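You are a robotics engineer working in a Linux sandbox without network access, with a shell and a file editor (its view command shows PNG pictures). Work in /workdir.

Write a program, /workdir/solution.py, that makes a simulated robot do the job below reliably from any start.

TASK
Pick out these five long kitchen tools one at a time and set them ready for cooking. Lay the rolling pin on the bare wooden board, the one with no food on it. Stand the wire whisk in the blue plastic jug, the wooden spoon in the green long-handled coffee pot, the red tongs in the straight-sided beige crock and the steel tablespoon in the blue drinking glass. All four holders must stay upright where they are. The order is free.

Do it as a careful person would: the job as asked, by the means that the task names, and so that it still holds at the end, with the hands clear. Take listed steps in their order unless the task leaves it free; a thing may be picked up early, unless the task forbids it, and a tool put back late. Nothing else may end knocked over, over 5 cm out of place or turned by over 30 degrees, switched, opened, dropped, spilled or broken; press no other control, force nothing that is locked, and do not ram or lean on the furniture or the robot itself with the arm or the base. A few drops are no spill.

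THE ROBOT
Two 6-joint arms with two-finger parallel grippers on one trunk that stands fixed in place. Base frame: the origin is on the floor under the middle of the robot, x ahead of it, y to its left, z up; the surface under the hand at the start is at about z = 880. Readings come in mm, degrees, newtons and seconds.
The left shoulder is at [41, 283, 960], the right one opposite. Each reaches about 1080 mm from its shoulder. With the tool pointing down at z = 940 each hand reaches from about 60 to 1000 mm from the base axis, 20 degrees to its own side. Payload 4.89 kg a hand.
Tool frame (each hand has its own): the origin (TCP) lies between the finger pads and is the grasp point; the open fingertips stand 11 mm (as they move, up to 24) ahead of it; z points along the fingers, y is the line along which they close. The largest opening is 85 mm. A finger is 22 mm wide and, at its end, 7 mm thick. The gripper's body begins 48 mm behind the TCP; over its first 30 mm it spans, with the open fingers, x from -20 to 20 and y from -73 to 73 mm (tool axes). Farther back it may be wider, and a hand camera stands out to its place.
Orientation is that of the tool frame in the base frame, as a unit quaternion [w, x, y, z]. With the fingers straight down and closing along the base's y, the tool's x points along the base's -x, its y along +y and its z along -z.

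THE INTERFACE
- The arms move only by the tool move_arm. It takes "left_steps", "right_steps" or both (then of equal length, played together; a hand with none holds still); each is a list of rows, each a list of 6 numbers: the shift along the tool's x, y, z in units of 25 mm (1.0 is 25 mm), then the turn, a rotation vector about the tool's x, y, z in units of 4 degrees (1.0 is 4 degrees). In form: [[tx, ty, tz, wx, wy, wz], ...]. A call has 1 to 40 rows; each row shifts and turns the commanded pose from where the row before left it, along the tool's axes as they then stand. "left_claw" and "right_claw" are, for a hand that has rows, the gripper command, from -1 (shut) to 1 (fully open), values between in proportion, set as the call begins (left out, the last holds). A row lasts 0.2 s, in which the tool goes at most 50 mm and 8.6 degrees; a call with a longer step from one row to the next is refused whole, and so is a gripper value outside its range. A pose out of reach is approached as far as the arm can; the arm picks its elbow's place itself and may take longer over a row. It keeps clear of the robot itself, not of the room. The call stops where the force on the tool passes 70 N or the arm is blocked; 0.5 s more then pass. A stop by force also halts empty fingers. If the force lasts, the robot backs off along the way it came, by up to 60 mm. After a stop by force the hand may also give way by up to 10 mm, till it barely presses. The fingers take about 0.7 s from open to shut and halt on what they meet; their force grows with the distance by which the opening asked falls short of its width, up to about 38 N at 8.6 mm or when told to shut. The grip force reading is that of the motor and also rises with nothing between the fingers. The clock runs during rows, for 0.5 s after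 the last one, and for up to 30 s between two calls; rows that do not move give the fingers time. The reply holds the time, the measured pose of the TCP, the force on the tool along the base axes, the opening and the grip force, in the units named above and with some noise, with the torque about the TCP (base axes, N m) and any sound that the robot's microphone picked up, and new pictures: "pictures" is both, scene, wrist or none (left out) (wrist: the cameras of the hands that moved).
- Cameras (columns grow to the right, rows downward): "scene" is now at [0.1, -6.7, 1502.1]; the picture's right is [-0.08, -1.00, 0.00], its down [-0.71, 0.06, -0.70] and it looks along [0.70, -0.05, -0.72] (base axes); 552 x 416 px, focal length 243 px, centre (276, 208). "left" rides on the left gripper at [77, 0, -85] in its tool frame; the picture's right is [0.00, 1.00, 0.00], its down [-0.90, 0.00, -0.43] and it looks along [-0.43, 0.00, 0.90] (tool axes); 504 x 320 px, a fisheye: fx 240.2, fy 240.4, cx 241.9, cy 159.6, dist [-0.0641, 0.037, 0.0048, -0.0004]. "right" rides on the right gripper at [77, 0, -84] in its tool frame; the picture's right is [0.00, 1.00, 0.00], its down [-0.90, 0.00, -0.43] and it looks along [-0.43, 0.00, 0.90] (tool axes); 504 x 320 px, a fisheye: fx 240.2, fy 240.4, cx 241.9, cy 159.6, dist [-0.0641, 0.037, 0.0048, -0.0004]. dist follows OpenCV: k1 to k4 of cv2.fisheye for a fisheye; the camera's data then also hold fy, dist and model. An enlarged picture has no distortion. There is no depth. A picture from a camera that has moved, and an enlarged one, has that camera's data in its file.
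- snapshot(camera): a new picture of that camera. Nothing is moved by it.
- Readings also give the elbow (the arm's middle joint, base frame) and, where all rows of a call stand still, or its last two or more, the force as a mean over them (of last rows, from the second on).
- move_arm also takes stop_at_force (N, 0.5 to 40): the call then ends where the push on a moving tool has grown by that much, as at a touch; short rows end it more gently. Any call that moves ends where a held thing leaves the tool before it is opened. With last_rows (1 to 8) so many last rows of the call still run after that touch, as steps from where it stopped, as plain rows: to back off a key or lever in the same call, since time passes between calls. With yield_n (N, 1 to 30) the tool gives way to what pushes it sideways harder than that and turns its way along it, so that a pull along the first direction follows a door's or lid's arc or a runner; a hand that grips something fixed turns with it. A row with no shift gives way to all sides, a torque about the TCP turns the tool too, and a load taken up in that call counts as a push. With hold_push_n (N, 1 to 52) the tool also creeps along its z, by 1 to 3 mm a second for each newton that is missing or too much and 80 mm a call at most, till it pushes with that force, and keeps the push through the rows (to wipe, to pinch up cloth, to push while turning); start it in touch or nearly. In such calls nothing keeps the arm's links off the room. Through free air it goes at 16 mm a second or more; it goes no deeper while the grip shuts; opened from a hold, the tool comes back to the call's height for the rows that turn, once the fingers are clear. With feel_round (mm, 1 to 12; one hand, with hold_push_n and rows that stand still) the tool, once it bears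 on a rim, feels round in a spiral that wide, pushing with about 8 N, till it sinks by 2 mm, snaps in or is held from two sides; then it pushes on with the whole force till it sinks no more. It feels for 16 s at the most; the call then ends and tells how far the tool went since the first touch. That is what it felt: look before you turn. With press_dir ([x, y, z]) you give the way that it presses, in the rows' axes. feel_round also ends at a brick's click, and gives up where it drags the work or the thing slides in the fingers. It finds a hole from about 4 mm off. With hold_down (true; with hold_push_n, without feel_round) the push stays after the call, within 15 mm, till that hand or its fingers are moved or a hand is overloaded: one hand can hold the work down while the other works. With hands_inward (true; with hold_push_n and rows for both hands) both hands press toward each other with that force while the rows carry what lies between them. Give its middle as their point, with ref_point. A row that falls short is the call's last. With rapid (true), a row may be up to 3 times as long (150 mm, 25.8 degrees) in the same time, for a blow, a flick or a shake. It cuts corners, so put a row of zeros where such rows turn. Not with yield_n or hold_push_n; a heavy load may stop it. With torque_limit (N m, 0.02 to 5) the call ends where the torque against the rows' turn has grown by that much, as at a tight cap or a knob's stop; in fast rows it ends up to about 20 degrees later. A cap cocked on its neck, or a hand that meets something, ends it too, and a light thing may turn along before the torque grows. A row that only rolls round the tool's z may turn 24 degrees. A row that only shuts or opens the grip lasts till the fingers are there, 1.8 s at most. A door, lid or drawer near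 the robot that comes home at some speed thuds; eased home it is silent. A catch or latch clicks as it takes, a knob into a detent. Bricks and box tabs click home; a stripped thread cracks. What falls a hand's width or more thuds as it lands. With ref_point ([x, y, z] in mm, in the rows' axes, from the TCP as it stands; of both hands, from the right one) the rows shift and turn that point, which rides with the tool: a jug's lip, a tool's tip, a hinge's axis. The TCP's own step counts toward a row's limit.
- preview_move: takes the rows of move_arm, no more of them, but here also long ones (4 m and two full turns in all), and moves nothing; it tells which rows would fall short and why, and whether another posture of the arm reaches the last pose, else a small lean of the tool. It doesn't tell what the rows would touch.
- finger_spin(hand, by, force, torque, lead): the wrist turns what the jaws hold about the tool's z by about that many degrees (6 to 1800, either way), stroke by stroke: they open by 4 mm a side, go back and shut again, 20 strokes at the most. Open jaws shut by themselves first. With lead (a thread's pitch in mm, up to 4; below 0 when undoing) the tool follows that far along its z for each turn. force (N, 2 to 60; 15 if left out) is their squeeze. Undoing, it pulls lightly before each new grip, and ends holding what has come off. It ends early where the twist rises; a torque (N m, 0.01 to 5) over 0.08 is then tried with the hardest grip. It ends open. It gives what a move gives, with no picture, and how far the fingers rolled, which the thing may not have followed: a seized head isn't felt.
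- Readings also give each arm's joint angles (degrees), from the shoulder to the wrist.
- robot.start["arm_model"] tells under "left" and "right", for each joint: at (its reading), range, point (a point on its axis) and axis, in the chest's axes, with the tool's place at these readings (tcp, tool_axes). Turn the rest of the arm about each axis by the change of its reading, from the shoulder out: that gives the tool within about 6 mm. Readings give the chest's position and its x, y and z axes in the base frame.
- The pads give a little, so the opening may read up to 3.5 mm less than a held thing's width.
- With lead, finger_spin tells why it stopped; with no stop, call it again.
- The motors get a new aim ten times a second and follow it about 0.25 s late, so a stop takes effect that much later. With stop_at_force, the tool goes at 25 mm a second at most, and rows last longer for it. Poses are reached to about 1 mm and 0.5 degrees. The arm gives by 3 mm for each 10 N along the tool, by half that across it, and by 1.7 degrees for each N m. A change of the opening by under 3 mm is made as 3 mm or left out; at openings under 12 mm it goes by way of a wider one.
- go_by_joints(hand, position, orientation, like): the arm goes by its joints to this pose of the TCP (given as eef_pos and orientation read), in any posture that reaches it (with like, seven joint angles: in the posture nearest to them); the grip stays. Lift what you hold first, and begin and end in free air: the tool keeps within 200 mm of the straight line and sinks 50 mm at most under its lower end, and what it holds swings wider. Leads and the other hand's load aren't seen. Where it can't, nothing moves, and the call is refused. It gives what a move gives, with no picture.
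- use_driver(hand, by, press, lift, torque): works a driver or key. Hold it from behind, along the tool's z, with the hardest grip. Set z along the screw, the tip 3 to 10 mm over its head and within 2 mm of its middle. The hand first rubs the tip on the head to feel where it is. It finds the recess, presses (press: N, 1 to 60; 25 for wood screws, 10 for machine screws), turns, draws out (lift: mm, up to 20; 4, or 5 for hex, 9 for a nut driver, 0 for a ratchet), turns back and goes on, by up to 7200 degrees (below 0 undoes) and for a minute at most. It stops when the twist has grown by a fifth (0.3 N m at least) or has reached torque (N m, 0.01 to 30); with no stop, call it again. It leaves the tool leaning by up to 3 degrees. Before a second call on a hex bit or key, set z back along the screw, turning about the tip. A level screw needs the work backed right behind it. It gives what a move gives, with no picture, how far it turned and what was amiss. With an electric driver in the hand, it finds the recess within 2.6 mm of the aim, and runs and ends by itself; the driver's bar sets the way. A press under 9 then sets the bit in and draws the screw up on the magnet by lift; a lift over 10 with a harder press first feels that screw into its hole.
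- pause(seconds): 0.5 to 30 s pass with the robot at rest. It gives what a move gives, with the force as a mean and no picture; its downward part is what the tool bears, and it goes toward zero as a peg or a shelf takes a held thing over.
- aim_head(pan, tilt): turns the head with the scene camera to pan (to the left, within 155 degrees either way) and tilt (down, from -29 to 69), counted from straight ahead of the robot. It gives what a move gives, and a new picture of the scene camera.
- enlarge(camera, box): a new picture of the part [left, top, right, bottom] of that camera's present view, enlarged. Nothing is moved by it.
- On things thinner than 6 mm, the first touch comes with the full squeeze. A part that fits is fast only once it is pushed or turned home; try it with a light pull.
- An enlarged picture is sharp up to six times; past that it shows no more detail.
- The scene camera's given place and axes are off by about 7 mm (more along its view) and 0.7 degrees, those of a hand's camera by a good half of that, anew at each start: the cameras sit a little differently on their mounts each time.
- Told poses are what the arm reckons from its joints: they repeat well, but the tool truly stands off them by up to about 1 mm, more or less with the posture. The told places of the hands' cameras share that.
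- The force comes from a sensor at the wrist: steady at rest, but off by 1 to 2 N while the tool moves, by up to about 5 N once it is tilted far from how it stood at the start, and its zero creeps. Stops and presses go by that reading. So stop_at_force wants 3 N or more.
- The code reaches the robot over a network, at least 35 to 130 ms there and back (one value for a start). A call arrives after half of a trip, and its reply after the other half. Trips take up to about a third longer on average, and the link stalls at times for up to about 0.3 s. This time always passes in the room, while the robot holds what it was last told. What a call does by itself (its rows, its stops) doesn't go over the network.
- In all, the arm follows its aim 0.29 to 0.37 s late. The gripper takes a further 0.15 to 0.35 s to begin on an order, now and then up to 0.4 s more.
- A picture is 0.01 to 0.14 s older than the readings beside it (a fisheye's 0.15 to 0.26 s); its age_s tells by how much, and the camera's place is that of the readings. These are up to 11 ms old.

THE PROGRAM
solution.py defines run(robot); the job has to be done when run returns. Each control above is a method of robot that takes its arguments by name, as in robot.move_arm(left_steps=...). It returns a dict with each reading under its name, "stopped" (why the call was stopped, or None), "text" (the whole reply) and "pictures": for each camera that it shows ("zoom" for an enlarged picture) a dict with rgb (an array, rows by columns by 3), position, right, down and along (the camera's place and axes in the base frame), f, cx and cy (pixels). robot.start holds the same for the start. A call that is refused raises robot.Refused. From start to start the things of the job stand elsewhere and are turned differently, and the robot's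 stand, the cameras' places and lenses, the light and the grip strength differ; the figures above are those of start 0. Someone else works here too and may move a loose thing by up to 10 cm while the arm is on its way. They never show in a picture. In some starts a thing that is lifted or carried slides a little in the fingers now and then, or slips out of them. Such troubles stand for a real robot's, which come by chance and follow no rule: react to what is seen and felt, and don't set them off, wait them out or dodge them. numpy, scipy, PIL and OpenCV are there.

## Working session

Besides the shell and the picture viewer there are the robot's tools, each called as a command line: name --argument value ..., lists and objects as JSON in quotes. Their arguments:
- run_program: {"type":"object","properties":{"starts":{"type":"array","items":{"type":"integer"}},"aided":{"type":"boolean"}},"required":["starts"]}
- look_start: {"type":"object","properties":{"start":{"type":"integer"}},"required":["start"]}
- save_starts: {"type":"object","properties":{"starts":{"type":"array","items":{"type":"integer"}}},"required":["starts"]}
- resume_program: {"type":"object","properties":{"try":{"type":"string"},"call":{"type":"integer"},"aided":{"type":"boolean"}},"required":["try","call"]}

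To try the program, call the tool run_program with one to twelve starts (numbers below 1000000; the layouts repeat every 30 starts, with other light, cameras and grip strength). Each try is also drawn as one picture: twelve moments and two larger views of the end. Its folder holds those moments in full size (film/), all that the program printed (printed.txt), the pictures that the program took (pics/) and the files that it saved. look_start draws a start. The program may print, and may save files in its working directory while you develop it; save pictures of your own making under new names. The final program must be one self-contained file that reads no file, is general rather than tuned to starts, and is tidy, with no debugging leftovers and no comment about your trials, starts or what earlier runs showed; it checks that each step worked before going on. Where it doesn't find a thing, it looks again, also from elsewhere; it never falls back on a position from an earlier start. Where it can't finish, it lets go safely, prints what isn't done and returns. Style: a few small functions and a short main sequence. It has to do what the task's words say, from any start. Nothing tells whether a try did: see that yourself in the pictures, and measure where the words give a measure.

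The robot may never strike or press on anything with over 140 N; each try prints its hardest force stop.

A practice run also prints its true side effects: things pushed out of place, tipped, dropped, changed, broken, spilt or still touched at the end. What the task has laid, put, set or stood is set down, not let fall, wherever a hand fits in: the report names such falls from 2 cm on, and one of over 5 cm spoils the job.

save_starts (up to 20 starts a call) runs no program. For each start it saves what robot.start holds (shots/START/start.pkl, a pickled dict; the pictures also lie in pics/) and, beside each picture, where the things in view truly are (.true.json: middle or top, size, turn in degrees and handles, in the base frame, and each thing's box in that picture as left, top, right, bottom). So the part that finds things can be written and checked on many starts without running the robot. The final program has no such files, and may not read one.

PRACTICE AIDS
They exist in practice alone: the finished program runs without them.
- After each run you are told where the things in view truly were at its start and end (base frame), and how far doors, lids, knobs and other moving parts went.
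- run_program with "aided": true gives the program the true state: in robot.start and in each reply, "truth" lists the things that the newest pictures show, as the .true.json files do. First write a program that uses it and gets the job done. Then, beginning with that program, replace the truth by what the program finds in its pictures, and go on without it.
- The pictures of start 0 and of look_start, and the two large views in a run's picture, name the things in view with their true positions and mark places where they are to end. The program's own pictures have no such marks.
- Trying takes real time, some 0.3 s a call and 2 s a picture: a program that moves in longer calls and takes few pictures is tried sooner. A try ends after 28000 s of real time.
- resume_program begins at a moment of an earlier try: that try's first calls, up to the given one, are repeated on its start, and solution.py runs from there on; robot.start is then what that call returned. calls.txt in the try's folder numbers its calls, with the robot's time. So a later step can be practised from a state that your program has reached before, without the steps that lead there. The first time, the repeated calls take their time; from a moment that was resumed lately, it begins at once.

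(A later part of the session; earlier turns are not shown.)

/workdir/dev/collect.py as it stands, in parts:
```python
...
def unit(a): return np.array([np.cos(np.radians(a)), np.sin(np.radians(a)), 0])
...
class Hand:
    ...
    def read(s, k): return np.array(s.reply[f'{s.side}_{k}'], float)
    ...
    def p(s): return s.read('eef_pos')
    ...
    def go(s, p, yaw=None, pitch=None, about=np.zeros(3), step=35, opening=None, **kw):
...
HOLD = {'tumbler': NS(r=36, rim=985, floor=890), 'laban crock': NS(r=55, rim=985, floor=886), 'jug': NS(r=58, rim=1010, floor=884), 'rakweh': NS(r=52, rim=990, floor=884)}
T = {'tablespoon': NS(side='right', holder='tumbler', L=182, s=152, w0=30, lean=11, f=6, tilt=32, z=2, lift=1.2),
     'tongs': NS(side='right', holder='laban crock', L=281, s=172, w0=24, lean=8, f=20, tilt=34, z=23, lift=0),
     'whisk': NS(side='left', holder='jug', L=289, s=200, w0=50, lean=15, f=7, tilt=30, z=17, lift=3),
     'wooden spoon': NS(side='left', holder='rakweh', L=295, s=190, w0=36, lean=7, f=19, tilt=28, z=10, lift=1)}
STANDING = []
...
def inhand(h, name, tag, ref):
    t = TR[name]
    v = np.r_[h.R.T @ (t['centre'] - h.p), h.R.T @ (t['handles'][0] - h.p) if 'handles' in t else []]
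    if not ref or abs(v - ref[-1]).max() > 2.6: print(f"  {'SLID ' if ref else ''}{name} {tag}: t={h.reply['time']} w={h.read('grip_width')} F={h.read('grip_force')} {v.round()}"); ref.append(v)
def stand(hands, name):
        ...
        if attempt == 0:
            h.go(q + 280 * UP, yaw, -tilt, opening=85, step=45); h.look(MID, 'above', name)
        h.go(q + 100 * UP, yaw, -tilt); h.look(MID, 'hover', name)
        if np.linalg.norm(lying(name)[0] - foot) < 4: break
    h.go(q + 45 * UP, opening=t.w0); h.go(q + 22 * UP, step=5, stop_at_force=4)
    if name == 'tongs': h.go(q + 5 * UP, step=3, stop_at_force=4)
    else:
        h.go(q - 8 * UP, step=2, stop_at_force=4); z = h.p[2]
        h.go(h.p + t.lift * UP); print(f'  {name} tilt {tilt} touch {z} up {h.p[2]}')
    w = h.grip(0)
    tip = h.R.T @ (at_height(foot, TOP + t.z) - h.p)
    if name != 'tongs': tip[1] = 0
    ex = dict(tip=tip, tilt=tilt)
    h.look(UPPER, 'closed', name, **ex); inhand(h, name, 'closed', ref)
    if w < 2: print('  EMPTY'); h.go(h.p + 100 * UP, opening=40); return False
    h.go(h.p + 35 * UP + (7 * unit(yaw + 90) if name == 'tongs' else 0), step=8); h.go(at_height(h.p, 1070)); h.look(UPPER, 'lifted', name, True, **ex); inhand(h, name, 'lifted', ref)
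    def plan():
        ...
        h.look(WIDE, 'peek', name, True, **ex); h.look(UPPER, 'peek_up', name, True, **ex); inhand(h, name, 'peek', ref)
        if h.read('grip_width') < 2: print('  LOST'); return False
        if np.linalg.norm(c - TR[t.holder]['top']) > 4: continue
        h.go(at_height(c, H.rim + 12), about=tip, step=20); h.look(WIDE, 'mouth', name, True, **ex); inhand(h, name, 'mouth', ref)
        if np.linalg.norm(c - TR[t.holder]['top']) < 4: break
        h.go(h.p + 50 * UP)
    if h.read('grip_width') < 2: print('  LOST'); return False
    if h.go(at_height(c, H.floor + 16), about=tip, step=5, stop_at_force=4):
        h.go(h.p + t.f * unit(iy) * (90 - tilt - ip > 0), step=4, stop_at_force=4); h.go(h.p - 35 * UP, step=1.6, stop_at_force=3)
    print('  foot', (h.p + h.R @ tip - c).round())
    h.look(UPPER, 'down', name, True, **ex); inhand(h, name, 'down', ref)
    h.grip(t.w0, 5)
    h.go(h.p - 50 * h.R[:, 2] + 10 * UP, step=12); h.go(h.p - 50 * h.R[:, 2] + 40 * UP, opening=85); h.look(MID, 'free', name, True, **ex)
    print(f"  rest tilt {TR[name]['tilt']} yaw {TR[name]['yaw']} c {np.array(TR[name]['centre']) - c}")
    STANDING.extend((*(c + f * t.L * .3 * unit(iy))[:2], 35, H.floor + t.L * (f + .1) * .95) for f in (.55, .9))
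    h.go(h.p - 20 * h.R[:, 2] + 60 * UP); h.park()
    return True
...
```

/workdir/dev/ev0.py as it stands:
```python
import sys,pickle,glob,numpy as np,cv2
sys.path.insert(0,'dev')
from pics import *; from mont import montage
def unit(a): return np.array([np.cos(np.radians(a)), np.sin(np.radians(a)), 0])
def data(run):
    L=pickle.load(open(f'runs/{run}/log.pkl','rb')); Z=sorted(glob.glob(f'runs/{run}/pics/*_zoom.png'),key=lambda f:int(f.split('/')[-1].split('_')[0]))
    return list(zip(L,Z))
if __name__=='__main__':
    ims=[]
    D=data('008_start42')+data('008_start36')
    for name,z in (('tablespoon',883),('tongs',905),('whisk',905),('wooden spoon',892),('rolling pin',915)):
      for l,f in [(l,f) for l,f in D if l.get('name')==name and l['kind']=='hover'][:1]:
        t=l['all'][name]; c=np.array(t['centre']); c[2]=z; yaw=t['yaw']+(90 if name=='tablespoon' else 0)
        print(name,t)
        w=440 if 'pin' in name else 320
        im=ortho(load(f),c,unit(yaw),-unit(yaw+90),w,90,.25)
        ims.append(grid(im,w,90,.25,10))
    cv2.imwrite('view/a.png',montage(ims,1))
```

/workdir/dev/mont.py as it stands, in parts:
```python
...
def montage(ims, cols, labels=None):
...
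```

View /workdir/runs/013_start54/film.png

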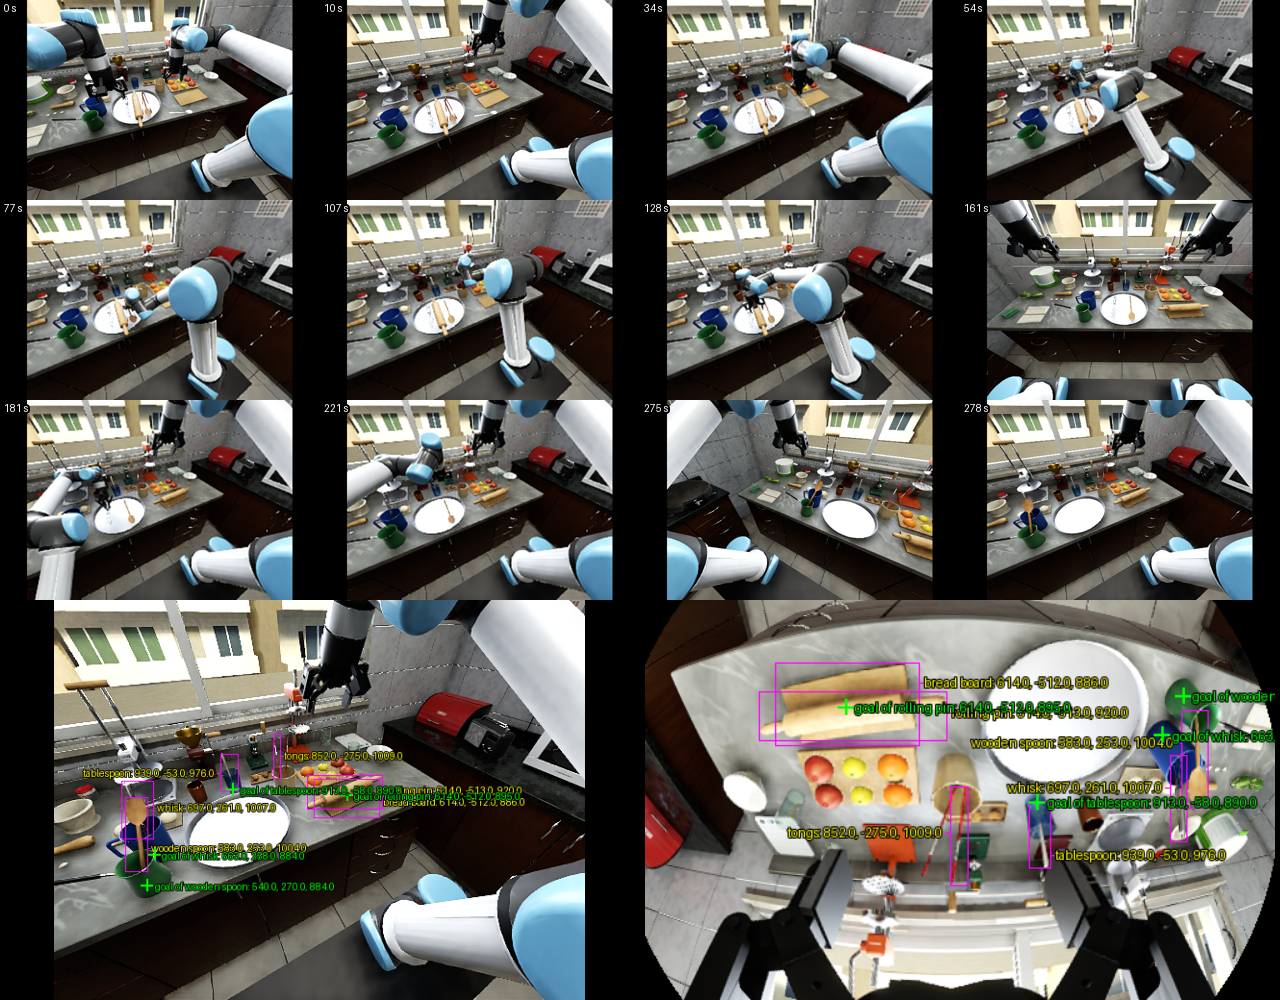

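```bash
cd /workdir; grep -E "clear:|^(whisk|tongs|wooden|tables)" runs/006_start0/printed.txt | sed -E 's/ft=.*c=\[/c=[/' | cut -c1-150; python3 - <<'E'
import sys; sys.path.insert(0,'dev')
from ev0 import *
for run in ('013_start72','013_start31','013_start54'):
    l=data(run)[-1][0]
    for n in ('tablespoon','tongs','whisk','wooden spoon'): print(run,l['all'][n])
E
```

```text
tablespoon
  clear: t=52.0 w=27.6 F=0.0 c=[982.0, 56.0, 969.0] yaw=131.0 tilt=62 z=[888.0, 1050.0]
  clear: t=82.5 w=80.8 F=0.0 c=[546.0, -504.0, 920.0] yaw=104.0 tilt=0 z=[892.0, 947.0]
tongs
  clear: t=137.2 w=54.8 F=0.0 c=[785.0, -225.0, 994.0] yaw=174.0 tilt=0 z=[979.0, 1009.0]
whisk
  clear: t=187.9 w=49.9 F=0.0 c=[721.0, 365.0, 1008.0] yaw=175.0 tilt=61 z=[868.0, 1148.0]
wooden spoon
  clear: t=238.2 w=35.5 F=0.0 c=[547.0, 570.0, 1004.0] yaw=-138.0 tilt=55 z=[876.0, 1133.0]
013_start72 {'name': 'tablespoon', 'centre': [998.0, 75.0, 968.0], 'size': [39.0, 176.0, 7.0], 'yaw': 124.0, 'tilt': 118, 'foot_top_z': [888.0, 1049.0]}
013_start72 {'name': 'tongs', 'centre': [901.0, -172.0, 1004.0], 'size': [269.0, 45.0, 30.0], 'yaw': -13.0, 'tilt': 53, 'foot_top_z': [887.0, 1121.0], 'handles': [[880.0, -182.0, 978.0]]}
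013_start72 {'name': 'whisk', 'centre': [765.0, 397.0, 1007.0], 'size': [289.0, 56.0, 53.0], 'yaw': -166.0, 'tilt': 62, 'foot_top_z': [865.0, 1149.0], 'handles': [[815.0, 408.0, 1070.0]]}
013_start72 {'name': 'wooden spoon', 'centre': [630.0, 431.0, 1004.0], 'size': [299.0, 48.0, 16.0], 'yaw': 18.0, 'tilt': 52, 'foot_top_z': [880.0, 1127.0], 'handles': [[596.0, 421.0, 956.0]]}
013_start31 {'name': 'tablespoon', 'centre': [1019.0, 31.0, 971.0], 'size': [39.0, 176.0, 7.0], 'yaw': 113.0, 'tilt': 90, 'foot_top_z': [883.0, 1060.0]}
013_start31 {'name': 'tongs', 'centre': [900.0, -225.0, 1004.0], 'size': [269.0, 45.0, 30.0], 'yaw': -14.0, 'tilt': 53, 'foot_top_z': [887.0, 1121.0], 'handles': [[878.0, -234.0, 978.0]]}
013_start31 {'name': 'whisk', 'centre': [775.0, 316.0, 1007.0], 'size': [289.0, 56.0, 53.0], 'yaw': 180.0, 'tilt': 62, 'foot_top_z': [865.0, 1150.0], 'handles': [[824.0, 322.0, 1071.0]]}
013_start31 {'name': 'wooden spoon', 'centre': [617.0, 498.0, 1005.0], 'size': [299.0, 48.0, 16.0], 'yaw': 14.0, 'tilt': 57, 'foot_top_z': [876.0, 1134.0], 'handles': [[582.0, 491.0, 957.0]]}
013_start54 {'name': 'tablespoon', 'centre': [939.0, -53.0, 976.0], 'size': [39.0, 176.0, 7.0], 'yaw': 112.0, 'tilt': 74, 'foot_top_z': [889.0, 1062.0]}
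013_start54 {'name': 'tongs', 'centre': [852.0, -275.0, 1009.0], 'size': [269.0, 45.0, 30.0], 'yaw': -26.0, 'tilt': 56, 'foot_top_z': [887.0, 1130.0], 'handles': [[831.0, -282.0, 981.0]]}
013_start54 {'name': 'whisk', 'centre': [697.0, 261.0, 1007.0], 'size': [289.0, 56.0, 53.0], 'yaw': -176.0, 'tilt': 62, 'foot_top_z': [865.0, 1150.0], 'handles': [[748.0, 262.0, 1071.0]]}
013_start54 {'name': 'wooden spoon', 'centre': [583.0, 253.0, 1004.0], 'size': [299.0, 48.0, 16.0], 'yaw': -19.0, 'tilt': 60, 'foot_top_z': [874.0, 1133.0], 'handles': [[549.0, 265.0, 956.0]]}
```

```bash
cd /workdir; python3 - <<'E'
s=open('dev/collect.py').read()
s=s.replace("lean=11, f=6","lean=11, f=0").replace("lean=8, f=20","lean=16, f=0").replace("lean=15, f=7","lean=16, f=0").replace("lean=7, f=19","lean=16, f=0")
s=s.replace("h.go(h.p + t.f * unit(iy) * (90 - tilt - ip > 0), step=4, stop_at_force=4); ","")
s=s.replace("if not ref or abs(v - ref[-1]).max() > 2.6: print(","if not ref: ref.append(v)\n    if abs(v - ref[-1]).max() > 3.6 and 'pin' not in name: print(")
s=s.replace("; print(f'  {name} tilt {tilt} touch {z} up {h.p[2]}')","; print(f'  {name} tilt {tilt} touch {z}')")
s=s.replace("""    print(f"  rest tilt {TR[name]['tilt']} yaw {TR[name]['yaw']} c {np.array(TR[name]['centre']) - c}")\n""","")
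open('dev/collect.py','w').write(s); open('solution.py','w').write(s)
E
```

```text
(no output)
```

run_program --starts '[62,65,70,76,78,79,86,89,73]' --aided true

```text
start 62: the program ran to its end; ended at 330 s after 183 calls; force stops 1, the hardest at 70 N; side effects: none; picture: runs/014_start62/film.png
truly, at the start (base frame, mm): rolling pin middle [665.0, 20.0, 915.0], turned 180.0 degrees; bread board middle [646.0, -430.0, 886.0], turned -108.0 degrees; tablespoon middle [606.0, -223.0, 883.0], turned -85.0 degrees; tumbler top [986.0, -12.0, 890.0], turned -158.0 degrees; tongs middle [704.0, -66.0, 905.0], turned 177.0 degrees; laban crock top [850.0, -230.0, 886.0], turned 90.0 degrees; whisk middle [700.0, 95.0, 911.0], turned 180.0 degrees; jug top [740.0, 320.0, 884.0], turned 90.0 degrees; wooden spoon middle [700.0, -49.0, 892.0], turned -179.0 degrees; rakweh top [529.0, 496.0, 884.0], turned 0.0 degrees; measuring jug middle [740.0, 345.0, 945.0], turned 90.0 degrees; round baking tray middle [700.0, 20.0, 894.0], turned 90.0 degrees; yoghurt crock middle [850.0, -230.0, 933.0], turned 90.0 degrees; coffee pot middle [598.0, 496.0, 955.0], turned 0.0 degrees; orange half middle [823.0, -375.0, 915.0], turned 90.0 degrees
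truly, at the end (base frame, mm): rolling pin middle [647.0, -430.0, 920.0], turned -108.0 degrees; bread board middle [646.0, -430.0, 886.0], turned -109.0 degrees; tablespoon middle [1000.0, 2.0, 969.0], turned 145.0 degrees; tumbler top [986.0, -12.0, 890.0], turned -158.0 degrees; tongs middle [900.0, -223.0, 1004.0], turned -11.0 degrees; laban crock top [850.0, -230.0, 886.0], turned 90.0 degrees; whisk middle [774.0, 317.0, 1007.0], turned 178.0 degrees; jug top [740.0, 319.0, 884.0], turned 91.0 degrees; wooden spoon middle [569.0, 520.0, 1005.0], turned 30.0 degrees; rakweh top [529.0, 496.0, 884.0], turned 0.0 degrees
truly, parts that move: coffee mill crank turns from 0 (shut) to 360 (open) degrees: 0 at the start, 0 to 0 on the way, 0 at the end; nutcracker crank turns from 0 (shut) to 1080 (open) degrees: 0 at the start, 0 to 0 on the way, 0 at the end; nutcracker ram slides from 0 (shut) to 31 (open) mm: 0 at the start, 0 to 0 on the way, 0 at the end; citrus press ram slides from 0 (shut) to 75 (open) mm: -0 at the start, -0 to -0 on the way, -0 at the end; dough press lever turns from 0 (shut) to 85 (open) degrees: -0 at the start, -0 to -0 on the way, -0 at the end
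  tablespoon tilt 32 touch 905.8
   STOP stopped in row 3 (right hand): the force on the tool passed its limit at 70 N (the readings are from after the stop); the commanded pose is now the me
  SLID tablespoon lifted: t=33.5 w=0.0 F=28.0 [-42. -13. 194.]
  LOST
  tablespoon tilt 32 touch 905.5
  plan yaw 16 pitch 49 lean 9 margin 0
  foot [ 0. -0. -1.]
  plan yaw 4 pitch 40 lean 16 margin 0
  foot [ 1.  1. -3.]
  pin down 914.2
  pin rests [ 1.  0. 34.]
  whisk tilt 26 touch 907.6
  plan yaw 3 pitch 48 lean 16 margin 0
  foot [-0.  0. -5.]
  wooden spoon tilt 28 touch 909.2
  plan yaw 26 pitch 46 lean 16 margin 0
  foot [1. 0. 2.]

start 65: the program ran to its end; ended at 345 s after 207 calls; force stops 0; side effects: none; picture: runs/014_start65/film.png
truly, at the start (base frame, mm): rolling pin middle [615.0, 20.0, 915.0], turned 180.0 degrees; bread board middle [587.0, -527.0, 886.0], turned -81.0 degrees; tablespoon middle [532.0, -274.0, 883.0], turned -65.0 degrees; tumbler top [937.0, 38.0, 890.0], turned 86.0 degrees; tongs middle [654.0, -66.0, 904.0], turned 177.0 degrees; laban crock top [800.0, -230.0, 886.0], turned 90.0 degrees; whisk middle [639.0, 92.0, 911.0], turned 180.0 degrees; jug top [690.0, 320.0, 884.0], turned 90.0 degrees; wooden spoon middle [650.0, -49.0, 892.0], turned -179.0 degrees; rakweh top [492.0, 518.0, 884.0], turned 3.0 degrees; measuring jug middle [690.0, 345.0, 945.0], turned 90.0 degrees; coffee pot middle [561.0, 521.0, 955.0], turned 3.0 degrees; yoghurt crock middle [800.0, -230.0, 933.0], turned 90.0 degrees; orange half middle [773.0, -375.0, 915.0], turned 90.0 degrees; round baking tray middle [650.0, 20.0, 894.0], turned 90.0 degrees; dough ball middle [820.0, 275.0, 909.0], turned 90.0 degrees
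truly, at the end (base frame, mm): rolling pin middle [587.0, -527.0, 920.0], turned 99.0 degrees; bread board middle [587.0, -527.0, 886.0], turned -81.0 degrees; tablespoon middle [964.0, 44.0, 977.0], turned 115.0 degrees; tumbler top [937.0, 38.0, 890.0], turned 86.0 degrees; tongs middle [850.0, -223.0, 1004.0], turned -13.0 degrees; laban crock top [800.0, -230.0, 886.0], turned 90.0 degrees; whisk middle [723.0, 316.0, 1007.0], turned 177.0 degrees; jug top [688.0, 318.0, 884.0], turned 91.0 degrees; wooden spoon middle [529.0, 547.0, 1004.0], turned 36.0 degrees; rakweh top [492.0, 518.0, 884.0], turned 2.0 degrees
truly, parts that move: coffee mill crank turns from 0 (shut) to 360 (open) degrees: 0 at the start, 0 to 0 on the way, 0 at the end; nutcracker crank turns from 0 (shut) to 1080 (open) degrees: 0 at the start, 0 to 0 on the way, 0 at the end; nutcracker ram slides from 0 (shut) to 31 (open) mm: 0 at the start, 0 to 0 on the way, 0 at the end; dough press lever turns from 0 (shut) to 85 (open) degrees: -0 at the start, -0 to -0 on the way, -0 at the end; citrus press ram slides from 0 (shut) to 75 (open) mm: -0 at the start, -0 to -0 on the way, -0 at the end; top table linen drawer slides from 0 (shut) to 580 (open) mm: 0 at the start, 0 to 0 on the way, 0 at the end; dough press ram slides from 0 (shut) to 86 (open) mm: -0 at the start, -0 to -0 on the way, -0 at the end
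  tablespoon tilt 32 touch 905.5
  plan yaw 20 pitch 47 lean 11 margin 0
  SLID tablespoon peek: t=44.8 w=10.8 F=30.0 [42. -0. 59.]
  foot [-1. -1. -2.]
   STOP stopped in row 6 (right hand): the held thing left the tool; the commanded pose is now the measured one
  SLID tongs lifted: t=88.1 w=0.0 F=24.1 [-65. -11. 157. -37. -23. 174.]
  LOST
  plan yaw 4 pitch 40 lean 16 margin 0
  SLID tongs peek: t=140.7 w=4.0 F=26.4 [ 16.  -6.  38.  44. -17.  58.]
  foot [-1.  0.  8.]
  pin down 923.3
  pin rests [ 0.  0. 34.]
  whisk tilt 30 touch 907.4
   STOP stopped in row 7 (left hand): the held thing left the tool; the commanded pose is now the measured one
  SLID whisk lifted: t=220.1 w=0.0 F=24.1 [ -40.   -5.  160. -116.   -2.  131.]
  LOST
  whisk tilt 30 touch 907.3
  plan yaw 3 pitch 44 lean 16 margin 0
  foot [ 0. -1. -6.]
  wooden spoon tilt 28 touch 909.0
  plan yaw 30 pitch 46 lean 16 margin 0
  foot [ 0. -0.  7.]

start 70: the program ran to its end; ended at 270 s after 158 calls; force stops 0; side effects: none; picture: runs/014_start70/film.png
truly, at the start (base frame, mm): rolling pin middle [615.0, 70.0, 915.0], turned 180.0 degrees; bread board middle [580.0, -300.0, 886.0], turned 180.0 degrees; tablespoon middle [584.0, -175.0, 883.0], turned 90.0 degrees; tumbler top [928.0, 58.0, 890.0], turned -171.0 degrees; tongs middle [654.0, -16.0, 904.0], turned 177.0 degrees; laban crock top [800.0, -180.0, 886.0], turned 90.0 degrees; whisk middle [665.0, 163.0, 911.0], turned 7.0 degrees; jug top [690.0, 370.0, 884.0], turned 90.0 degrees; wooden spoon middle [650.0, 1.0, 892.0], turned -179.0 degrees; rakweh top [540.0, 370.0, 884.0], turned 90.0 degrees; coffee pot middle [540.0, 439.0, 955.0], turned 90.0 degrees; measuring jug middle [690.0, 395.0,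 945.0], turned 90.0 degrees; round baking tray middle [650.0, 70.0, 894.0], turned 90.0 degrees; dough ball middle [820.0, 325.0, 909.0], turned 90.0 degrees; dough ball middle [820.0, 400.0, 909.0], turned 90.0 degrees; dough board middle [820.0, 400.0, 886.0], turned -90.0 degrees
truly, at the end (base frame, mm): rolling pin middle [514.0, -300.0, 920.0], turned 179.0 degrees; bread board middle [580.0, -300.0, 886.0], turned -180.0 degrees; tablespoon middle [946.0, 66.0, 969.0], turned 105.0 degrees; tumbler top [928.0, 58.0, 890.0], turned -171.0 degrees; tongs middle [850.0, -170.0, 1004.0], turned -4.0 degrees; laban crock top [800.0, -180.0, 886.0], turned 90.0 degrees; whisk middle [725.0, 367.0, 1007.0], turned -179.0 degrees; jug top [690.0, 369.0, 884.0], turned 91.0 degrees; wooden spoon middle [585.0, 384.0, 1005.0], turned 13.0 degrees; rakweh top [540.0, 370.0, 884.0], turned 90.0 degrees
truly, parts that move: coffee mill crank turns from 0 (shut) to 360 (open) degrees: 0 at the start, 0 to 0 on the way, 0 at the end; nutcracker crank turns from 0 (shut) to 1080 (open) degrees: 0 at the start, 0 to 0 on the way, 0 at the end; nutcracker ram slides from 0 (shut) to 31 (open) mm: 0 at the start, 0 to 0 on the way, 0 at the end; citrus press ram slides from 0 (shut) to 75 (open) mm: -0 at the start, -0 to -0 on the way, -0 at the end
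  tablespoon tilt 24 touch 905.5
  plan yaw 21 pitch 55 lean 11 margin 0
  foot [ 2.  1. -2.]
  plan yaw 8 pitch 40 lean 16 margin 0
  foot [-0. -0. -4.]
  pin down 915.3
  pin rests [-1.  0. 34.]
  whisk tilt 30 touch 906.7
  plan yaw 8 pitch 44 lean 16 margin 0
  foot [-1. -0. -5.]
  wooden spoon tilt 28 touch 908.2
  plan yaw 10 pitch 46 lean 16 margin 0
  foot [ 0. -1.  2.]

start 76: the program ran to its end; ended at 274 s after 158 calls; force stops 0; side effects: none; picture: runs/014_start76/film.png
truly, at the start (base frame, mm): rolling pin middle [665.0, 70.0, 915.0], turned 180.0 degrees; bread board middle [599.0, -461.0, 886.0], turned 90.0 degrees; tablespoon middle [726.0, -266.0, 883.0], turned 9.0 degrees; tumbler top [998.0, 37.0, 890.0], turned -48.0 degrees; tongs middle [704.0, -16.0, 905.0], turned 177.0 degrees; whisk middle [700.0, 145.0, 911.0], turned 180.0 degrees; jug top [735.0, 395.0, 884.0], turned 100.0 degrees; wooden spoon middle [700.0, 1.0, 892.0], turned -179.0 degrees; rakweh top [590.0, 370.0, 884.0], turned 90.0 degrees; coffee pot middle [590.0, 439.0, 955.0], turned 90.0 degrees; measuring jug middle [731.0, 419.0, 945.0], turned 100.0 degrees; round baking tray middle [700.0, 70.0, 894.0], turned 90.0 degrees; dough ball middle [870.0, 325.0, 909.0], turned 90.0 degrees
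truly, at the end (base frame, mm): rolling pin middle [600.0, -460.0, 920.0], turned 90.0 degrees; bread board middle [599.0, -461.0, 886.0], turned 90.0 degrees; tablespoon middle [1010.0, 42.0, 978.0], turned 109.0 degrees; tumbler top [998.0, 37.0, 890.0], turned -48.0 degrees; tongs middle [900.0, -171.0, 1004.0], turned -8.0 degrees; whisk middle [769.0, 399.0, 1008.0], turned -172.0 degrees; jug top [735.0, 394.0, 884.0], turned 100.0 degrees; wooden spoon middle [636.0, 381.0, 1005.0], turned 9.0 degrees; rakweh top [590.0, 370.0, 884.0], turned 90.0 degrees
truly, parts that move: coffee mill crank turns from 0 (shut) to 360 (open) degrees: 0 at the start, 0 to 0 on the way, 0 at the end; nutcracker crank turns from 0 (shut) to 1080 (open) degrees: 0 at the start, 0 to 0 on the way, 0 at the end; nutcracker ram slides from 0 (shut) to 31 (open) mm: 0 at the start, 0 to 0 on the way, 0 at the end; citrus press ram slides from 0 (shut) to 75 (open) mm: -0 at the start, -0 to -0 on the way, -0 at the end; top table linen drawer slides from 0 (shut) to 580 (open) mm: 0 at the start, 0 to 0 on the way, 0 at the end; dough press lever turns from 0 (shut) to 85 (open) degrees: -0 at the start, -0 to -0 on the way, -0 at the end
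  tablespoon tilt 32 touch 906.1
  plan yaw 19 pitch 55 lean 3 margin 0
  SLID tablespoon peek: t=41.3 w=10.8 F=24.7 [39. -0. 64.]
  foot [ 0.  0. -3.]
  plan yaw 8 pitch 40 lean 16 margin 0
  SLID tongs peek: t=98.2 w=4.0 F=21.5 [ 18.  -5.  38.  45. -16.  57.]
  foot [-0.  0.  3.]
  pin down 926.3
  pin rests [ 1.  1. 34.]
  whisk tilt 30 touch 908.0
  plan yaw 9 pitch 44 lean 16 margin 0
  foot [-0.  0. -4.]
  wooden spoon tilt 28 touch 909.6
  plan yaw 9 pitch 46 lean 16 margin 0
  SLID wooden spoon peek: t=248.1 w=10.8 F=24.7 [35.  0. 42. 85.  1. 74.]
  foot [1. 1. 5.]

start 78: the program ran to its end; ended at 311 s after 187 calls; force stops 0; side effects: none; picture: runs/014_start78/film.png
truly, at the start (base frame, mm): rolling pin middle [565.0, 70.0, 915.0], turned 180.0 degrees; bread board middle [536.0, -480.0, 886.0], turned 108.0 degrees; tablespoon middle [573.0, -218.0, 883.0], turned -65.0 degrees; tumbler top [855.0, 19.0, 890.0], turned -91.0 degrees; tongs middle [604.0, -16.0, 905.0], turned 177.0 degrees; laban crock top [750.0, -180.0, 886.0], turned 90.0 degrees; whisk middle [600.0, 145.0, 911.0], turned 180.0 degrees; jug top [630.0, 411.0, 884.0], turned -83.0 degrees; wooden spoon middle [600.0, 1.0, 892.0], turned -179.0 degrees; rakweh top [460.0, 502.0, 884.0], turned 95.0 degrees; measuring jug middle [633.0, 387.0, 945.0], turned -83.0 degrees; orange half middle [723.0, -325.0, 915.0], turned 90.0 degrees; yoghurt crock middle [750.0, -180.0, 933.0], turned 90.0 degrees; dough ball middle [770.0, 325.0, 909.0], turned 90.0 degrees; round baking tray middle [600.0, 70.0, 894.0], turned 90.0 degrees; dough ball middle [770.0, 400.0, 909.0], turned 90.0 degrees
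truly, at the end (base frame, mm): rolling pin middle [536.0, -480.0, 920.0], turned 108.0 degrees; bread board middle [536.0, -480.0, 886.0], turned 108.0 degrees; tablespoon middle [880.0, 31.0, 977.0], turned 109.0 degrees; tumbler top [855.0, 19.0, 890.0], turned -91.0 degrees; tongs middle [800.0, -170.0, 1004.0], turned -6.0 degrees; laban crock top [750.0, -180.0, 886.0], turned 90.0 degrees; whisk middle [671.0, 422.0, 1002.0], turned -161.0 degrees; jug top [630.0, 411.0, 884.0], turned -83.0 degrees; wooden spoon middle [502.0, 523.0, 1005.0], turned 30.0 degrees; rakweh top [460.0, 502.0, 884.0], turned 95.0 degrees
truly, parts that move: coffee mill crank turns from 0 (shut) to 360 (open) degrees: 0 at the start, 0 to 0 on the way, 0 at the end; nutcracker crank turns from 0 (shut) to 1080 (open) degrees: 0 at the start, 0 to 0 on the way, 0 at the end; nutcracker ram slides from 0 (shut) to 31 (open) mm: 0 at the start, 0 to 0 on the way, 0 at the end; citrus press ram slides from 0 (shut) to 75 (open) mm: -0 at the start, -0 to -0 on the way, -0 at the end; top table linen drawer slides from 0 (shut) to 580 (open) mm: 0 at the start, 0 to 0 on the way, 0 at the end; dough press lever turns from 0 (shut) to 85 (open) degrees: -0 at the start, -0 to -0 on the way, -0 at the end
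  tablespoon tilt 32 touch 905.8
  plan yaw 20 pitch 47 lean 11 margin 0
  SLID tablespoon peek: t=44.7 w=11.3 F=23.7 [44.  1. 62.]
  foot [ 1. -0.  0.]
  SLID tongs lifted: t=88.4 w=4.1 F=21.0 [ 17.  -6.  36.  44. -17.  53.]
  plan yaw 9 pitch 40 lean 16 margin 0
  foot [-0.  0. -1.]
  pin down 914.8
  pin rests [ 0.  0. 34.]
  MOVED whisk [600. 145. 911.]->[607.  61. 916.] yaw 180.0->-166.0 between whisk:above and whisk:hover
  MOVED whisk [607.  61. 916.]->[602.  96. 899.] yaw -166.0->-174.0 between whisk:hover and whisk:hover
  whisk tilt 30 touch 907.4
   STOP stopped in row 7 (left hand): the held thing left the tool; the commanded pose is now the measured one
  SLID whisk lifted: t=184.9 w=0.0 F=19.5 [ -33.    5.  178. -103.   -2.  139.]
  LOST
  whisk tilt 30 touch 907.5
  plan yaw 13 pitch 44 lean 16 margin 0
  SLID whisk mouth: t=227.9 w=20.0 F=23.9 [ 54.   5.  45. -15.  -0.   3.]
  foot [ 1. -0.  2.]
  wooden spoon tilt 28 touch 909.1
  plan yaw 31 pitch 46 lean 16 margin 0
  foot [-0.  1.  2.]

start 79: the program ran to its end; ended at 264 s after 158 calls; force stops 0; side effects: none; picture: runs/014_start79/film.png
truly, at the start (base frame, mm): rolling pin middle [665.0, 70.0, 915.0], turned 180.0 degrees; bread board middle [598.0, -375.0, 886.0], turned 54.0 degrees; tablespoon middle [623.0, -174.0, 883.0], turned 98.0 degrees; tumbler top [969.0, 101.0, 890.0], turned 173.0 degrees; tongs middle [704.0, -16.0, 905.0], turned 177.0 degrees; laban crock top [850.0, -180.0, 886.0], turned 90.0 degrees; whisk middle [700.0, 145.0, 911.0], turned 180.0 degrees; jug top [720.0, 408.0, 884.0], turned -83.0 degrees; wooden spoon middle [700.0, 1.0, 892.0], turned -179.0 degrees; rakweh top [590.0, 370.0, 884.0], turned 90.0 degrees; coffee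 pot middle [590.0, 439.0, 955.0], turned 90.0 degrees; measuring jug middle [723.0, 384.0, 945.0], turned -83.0 degrees; round baking tray middle [700.0, 70.0, 894.0], turned 90.0 degrees; orange half middle [823.0, -325.0, 915.0], turned 90.0 degrees; yoghurt crock middle [850.0, -180.0, 933.0], turned 90.0 degrees; dough ball middle [870.0, 325.0, 909.0], turned 90.0 degrees
truly, at the end (base frame, mm): rolling pin middle [598.0, -376.0, 920.0], turned -126.0 degrees; bread board middle [598.0, -375.0, 886.0], turned 54.0 degrees; tablespoon middle [981.0, 116.0, 969.0], turned 133.0 degrees; tumbler top [969.0, 101.0, 890.0], turned 173.0 degrees; tongs middle [900.0, -170.0, 1004.0], turned -8.0 degrees; laban crock top [850.0, -180.0, 886.0], turned 90.0 degrees; whisk middle [754.0, 409.0, 1007.0], turned -177.0 degrees; jug top [720.0, 409.0, 884.0], turned -83.0 degrees; wooden spoon middle [635.0, 382.0, 1005.0], turned 11.0 degrees; rakweh top [590.0, 370.0, 884.0], turned 90.0 degrees
truly, parts that move: coffee mill crank turns from 0 (shut) to 360 (open) degrees: 0 at the start, 0 to 0 on the way, 0 at the end; nutcracker crank turns from 0 (shut) to 1080 (open) degrees: 0 at the start, 0 to 0 on the way, 0 at the end; nutcracker ram slides from 0 (shut) to 31 (open) mm: 0 at the start, 0 to 0 on the way, 0 at the end; citrus press ram slides from 0 (shut) to 75 (open) mm: -0 at the start, -0 to -0 on the way, -0 at the end
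  tablespoon tilt 28 touch 905.5
  plan yaw 32 pitch 57 lean 5 margin 0
  SLID tablespoon mouth: t=38.0 w=10.7 F=29.5 [46. -1. 52.]
  foot [ 1. -0. -7.]
  plan yaw 8 pitch 40 lean 16 margin 0
  foot [-0.  1.  1.]
  SLID tongs down: t=103.2 w=4.0 F=25.7 [ 19.  -6.  35.  48. -18.  52.]
  pin down 922.4
  pin rests [ 0. -1. 34.]
  whisk tilt 30 touch 907.7
  plan yaw 11 pitch 44 lean 16 margin 0
  foot [-1.  0. -5.]
  wooden spoon tilt 28 touch 909.2
  plan yaw 9 pitch 46 lean 16 margin 0
  foot [2. 1. 4.]

start 86: the program ran to its end; ended at 268 s after 158 calls; force stops 0; side effects: none; picture: runs/014_start86/film.png
truly, at the start (base frame, mm): rolling pin middle [565.0, -30.0, 915.0], turned 180.0 degrees; bread board middle [529.0, -618.0, 886.0], turned 78.0 degrees; tablespoon middle [534.0, -275.0, 883.0], turned 90.0 degrees; tumbler top [894.0, -7.0, 890.0], turned -159.0 degrees; tongs middle [604.0, -116.0, 905.0], turned 177.0 degrees; laban crock top [750.0, -280.0, 886.0], turned 90.0 degrees; whisk middle [600.0, 45.0, 911.0], turned 180.0 degrees; jug top [640.0, 270.0, 884.0], turned 90.0 degrees; wooden spoon middle [600.0, -99.0, 892.0], turned -179.0 degrees; rakweh top [490.0, 270.0, 884.0], turned 90.0 degrees; yoghurt crock middle [750.0, -280.0, 933.0], turned 90.0 degrees; measuring jug middle [640.0, 295.0, 945.0], turned 90.0 degrees; coffee pot middle [490.0, 339.0, 955.0], turned 90.0 degrees; round baking tray middle [600.0, -30.0, 894.0], turned 90.0 degrees; orange half middle [723.0, -425.0, 915.0], turned 90.0 degrees; dough ball middle [770.0, 225.0, 909.0], turned 90.0 degrees
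truly, at the end (base frame, mm): rolling pin middle [509.0, -614.0, 920.0], turned -102.0 degrees; bread board middle [529.0, -618.0, 886.0], turned 78.0 degrees; tablespoon middle [914.0, -5.0, 969.0], turned 110.0 degrees; tumbler top [894.0, -7.0, 890.0], turned -159.0 degrees; tongs middle [800.0, -277.0, 1005.0], turned -16.0 degrees; laban crock top [750.0, -280.0, 886.0], turned 90.0 degrees; whisk middle [674.0, 271.0, 1007.0], turned -179.0 degrees; wooden spoon middle [536.0, 269.0, 1005.0], turned -2.0 degrees; rakweh top [490.0, 270.0, 884.0], turned 90.0 degrees; coffee pot middle [490.0, 339.0, 955.0], turned 90.0 degrees
truly, parts that move: coffee mill crank turns from 0 (shut) to 360 (open) degrees: 0 at the start, 0 to 0 on the way, 0 at the end; nutcracker crank turns from 0 (shut) to 1080 (open) degrees: 0 at the start, 0 to 0 on the way, 0 at the end; nutcracker ram slides from 0 (shut) to 31 (open) mm: 0 at the start, 0 to 0 on the way, 0 at the end; citrus press ram slides from 0 (shut) to 75 (open) mm: -0 at the start, -0 to -0 on the way, -0 at the end; top table linen drawer slides from 0 (shut) to 580 (open) mm: 0 at the start, 0 to 0 on the way, 0 at the end
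  tablespoon tilt 24 touch 906.1
  plan yaw 18 pitch 55 lean 11 margin 0
  foot [-0.  2. -1.]
  MOVED rolling pin [565. -30. 915.]->[565. -20. 915.] yaw 180.0->-179.0 between tongs:closed and tongs:lifted
  plan yaw 0 pitch 40 lean 16 margin 0
  foot [ 2.  0. -3.]
  pin down 915.3
  pin rests [-20.   4.  34.]
  whisk tilt 30 touch 907.2
  plan yaw -2 pitch 44 lean 16 margin 0
  foot [-1. -1. -5.]
  wooden spoon tilt 28 touch 909.1
  plan yaw -2 pitch 46 lean 16 margin 0
  foot [0. 1. 2.]

start 89: the program ran to its end; ended at 270 s after 158 calls; force stops 0; side effects: none; picture: runs/014_start89/film.png
truly, at the start (base frame, mm): rolling pin middle [615.0, 20.0, 915.0], turned 180.0 degrees; bread board middle [557.0, -463.0, 886.0], turned 137.0 degrees; tablespoon middle [550.0, -227.0, 883.0], turned -94.0 degrees; tumbler top [912.0, -33.0, 890.0], turned 6.0 degrees; tongs middle [654.0, -66.0, 904.0], turned 177.0 degrees; laban crock top [800.0, -230.0, 886.0], turned 90.0 degrees; whisk middle [647.0, 142.0, 911.0], turned 180.0 degrees; jug top [690.0, 320.0, 884.0], turned 90.0 degrees; wooden spoon middle [650.0, -49.0, 892.0], turned -179.0 degrees; rakweh top [540.0, 320.0, 884.0], turned 90.0 degrees; coffee pot middle [540.0, 389.0, 955.0], turned 90.0 degrees; measuring jug middle [690.0, 345.0, 945.0], turned 90.0 degrees; round baking tray middle [650.0, 20.0, 894.0], turned 90.0 degrees; dough ball middle [820.0, 275.0, 909.0], turned 90.0 degrees; dough ball middle [820.0, 350.0, 909.0], turned 90.0 degrees; yoghurt crock middle [800.0, -230.0, 933.0], turned 90.0 degrees
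truly, at the end (base frame, mm): rolling pin middle [557.0, -463.0, 920.0], turned 137.0 degrees; bread board middle [557.0, -463.0, 886.0], turned 137.0 degrees; tablespoon middle [939.0, -26.0, 978.0], turned 106.0 degrees; tumbler top [913.0, -33.0, 890.0], turned 7.0 degrees; tongs middle [850.0, -222.0, 1004.0], turned -12.0 degrees; laban crock top [800.0, -230.0, 886.0], turned 90.0 degrees; whisk middle [724.0, 319.0, 1007.0], turned 180.0 degrees; jug top [689.0, 319.0, 884.0], turned 91.0 degrees; wooden spoon middle [586.0, 324.0, 1006.0], turned 5.0 degrees; rakweh top [540.0, 320.0, 884.0], turned 90.0 degrees
truly, parts that move: coffee mill crank turns from 0 (shut) to 360 (open) degrees: 0 at the start, 0 to 0 on the way, 0 at the end; nutcracker crank turns from 0 (shut) to 1080 (open) degrees: 0 at the start, 0 to 0 on the way, 0 at the end; nutcracker ram slides from 0 (shut) to 31 (open) mm: 0 at the start, 0 to 0 on the way, 0 at the end; citrus press ram slides from 0 (shut) to 75 (open) mm: -0 at the start, -0 to -0 on the way, -0 at the end
  tablespoon tilt 32 touch 905.7
  plan yaw 16 pitch 47 lean 11 margin 0
  SLID tablespoon peek: t=45.2 w=10.8 F=40.2 [41. -1. 61.]
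  foot [-0. -1. -7.]
  SLID tablespoon down: t=56.2 w=10.8 F=40.2 [37.  0. 58.]
  plan yaw 4 pitch 40 lean 16 margin 0
  SLID tongs peek: t=101.5 w=4.0 F=36.0 [ 16.  -5.  35.  45. -16.  54.]
  foot [-1.  2. -0.]
  pin down 927.1
  pin rests [ 0.  0. 34.]
  whisk tilt 30 touch 907.4
  plan yaw 3 pitch 44 lean 16 margin 0
  foot [-1.  1. -5.]
  wooden spoon tilt 28 touch 909.1
  plan yaw 4 pitch 46 lean 16 margin 0
  foot [-0. -0.  4.]

start 73: the program ran to its end; ended at 302 s after 186 calls; force stops 0; side effects: none; picture: runs/014_start73/film.png
truly, at the start (base frame, mm): rolling pin middle [565.0, 20.0, 915.0], turned 180.0 degrees; bread board middle [530.0, -350.0, 886.0], turned 180.0 degrees; tablespoon middle [534.0, -225.0, 883.0], turned 90.0 degrees; tumbler top [907.0, -19.0, 890.0], turned 45.0 degrees; tongs middle [604.0, -66.0, 905.0], turned 177.0 degrees; laban crock top [750.0, -230.0, 886.0], turned 90.0 degrees; whisk middle [600.0, 95.0, 911.0], turned 180.0 degrees; jug top [640.0, 320.0, 884.0], turned 90.0 degrees; wooden spoon middle [600.0, -49.0, 892.0], turned -179.0 degrees; rakweh top [432.0, 506.0, 884.0], turned 8.0 degrees; measuring jug middle [640.0, 345.0, 945.0], turned 90.0 degrees; round baking tray middle [600.0, 20.0, 894.0], turned 90.0 degrees; dough ball middle [770.0, 275.0, 909.0], turned 90.0 degrees; coffee pot middle [500.0, 515.0, 955.0], turned 8.0 degrees; dough ball middle [770.0, 350.0, 909.0], turned 90.0 degrees; yoghurt crock middle [750.0, -230.0, 933.0], turned 90.0 degrees
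truly, at the end (base frame, mm): rolling pin middle [466.0, -350.0, 920.0], turned 180.0 degrees; bread board middle [530.0, -350.0, 886.0], turned 180.0 degrees; tablespoon middle [926.0, -16.0, 969.0], turned 113.0 degrees; tumbler top [907.0, -19.0, 890.0], turned 45.0 degrees; tongs middle [800.0, -224.0, 1004.0], turned -10.0 degrees; laban crock top [750.0, -230.0, 886.0], turned 90.0 degrees; whisk middle [674.0, 316.0, 1007.0], turned 176.0 degrees; jug top [640.0, 319.0, 884.0], turned 91.0 degrees; wooden spoon middle [469.0, 535.0, 1005.0], turned 35.0 degrees; rakweh top [432.0, 506.0, 884.0], turned 8.0 degrees
truly, parts that move: coffee mill crank turns from 0 (shut) to 360 (open) degrees: 0 at the start, 0 to 0 on the way, 0 at the end; nutcracker crank turns from 0 (shut) to 1080 (open) degrees: 0 at the start, 0 to 0 on the way, 0 at the end; nutcracker ram slides from 0 (shut) to 31 (open) mm: 0 at the start, 0 to 0 on the way, 0 at the end; citrus press ram slides from 0 (shut) to 75 (open) mm: -0 at the start, -0 to -0 on the way, -0 at the end; dough press lever turns from 0 (shut) to 85 (open) degrees: -0 at the start, -0 to -0 on the way, -0 at the end
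  tablespoon tilt 24 touch 905.8
  plan yaw 17 pitch 55 lean 11 margin 0
  foot [ 1.  0. -2.]
  plan yaw 5 pitch 40 lean 16 margin 0
  SLID tongs mouth: t=95.0 w=4.0 F=24.0 [ 21.  -6.  36.  50. -17.  52.]
  foot [ 1. -0.  2.]
   STOP stopped in row 5 (right hand): the held thing left the tool; the commanded pose is now the measured one
  LOST
  pin down 916.0
  pin rests [ 1.  0. 34.]
  whisk tilt 30 touch 906.9
  plan yaw 3 pitch 44 lean 16 margin 0
  foot [ 1. -1. -4.]
  wooden spoon tilt 28 touch 908.9
  SLID wooden spoon lifted: t=261.4 w=10.9 F=26.8 [35. -1. 42. 85. -0. 73.]
  plan yaw 34 pitch 46 lean 16 margin 0
  foot [-0.  0.  5.]
```

```bash
cd /workdir
sed -n 12,26p runs/014_start62/calls.txt | tr '\n' ';'; python3 - <<'E'
import sys; sys.path.insert(0,'dev')
from ev0 import *
D=data('014_start62')
fs=[]
for l,f in D[:12]:
    if l.get('name')=='tablespoon': print(l['kind'],f,l['p'],l['width'],l['all']['tablespoon']); fs.append(f)
cv2.imwrite('view/a.png',montage([cv2.imread(f) for f in fs[1:4]],3))
E
```

```text
12 17.3 s enlarge;13 19.8 s move_arm;14 19.9 s enlarge;15 22.1 s move_arm;16 24.3 s move_arm;17 26.6 s move_arm;18 28.1 s move_arm;19 30.1 s move_arm;20 30.2 s enlarge;21 31.2 s move_arm;22 33.5 s move_arm;23 33.6 s enlarge;24 35.6 s move_arm;25 37.4 s move_arm;26 39.8 s move_arm;above runs/014_start62/pics/014_zoom.png [ 537.1 -227.5 1175.5] 85.2 {'name': 'tablespoon', 'centre': [606.0, -223.0, 883.0], 'size': [39.0, 176.0, 7.0], 'yaw': -85.0, 'tilt': 0, 'foot_top_z': [880.0, 887.0]}
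hover runs/014_start62/pics/016_zoom.png [ 536.2 -227.1  994.2] 85.2 {'name': 'tablespoon', 'centre': [606.0, -223.0, 883.0], 'size': [39.0, 176.0, 7.0], 'yaw': -85.0, 'tilt': 0, 'foot_top_z': [880.0, 887.0]}
closed runs/014_start62/pics/024_zoom.png [ 535.9 -227.7  907.7] 11.2 {'name': 'tablespoon', 'centre': [606.0, -228.0, 884.0], 'size': [39.0, 176.0, 7.0], 'yaw': -90.0, 'tilt': 2, 'foot_top_z': [880.0, 888.0]}
lifted runs/014_start62/pics/027_zoom.png [ 536.7 -228.3 1069.7] 0.0 {'name': 'tablespoon', 'centre': [606.0, -226.0, 883.0], 'size': [39.0, 176.0, 7.0], 'yaw': -90.0, 'tilt': 0, 'foot_top_z': [880.0, 887.0]}
```

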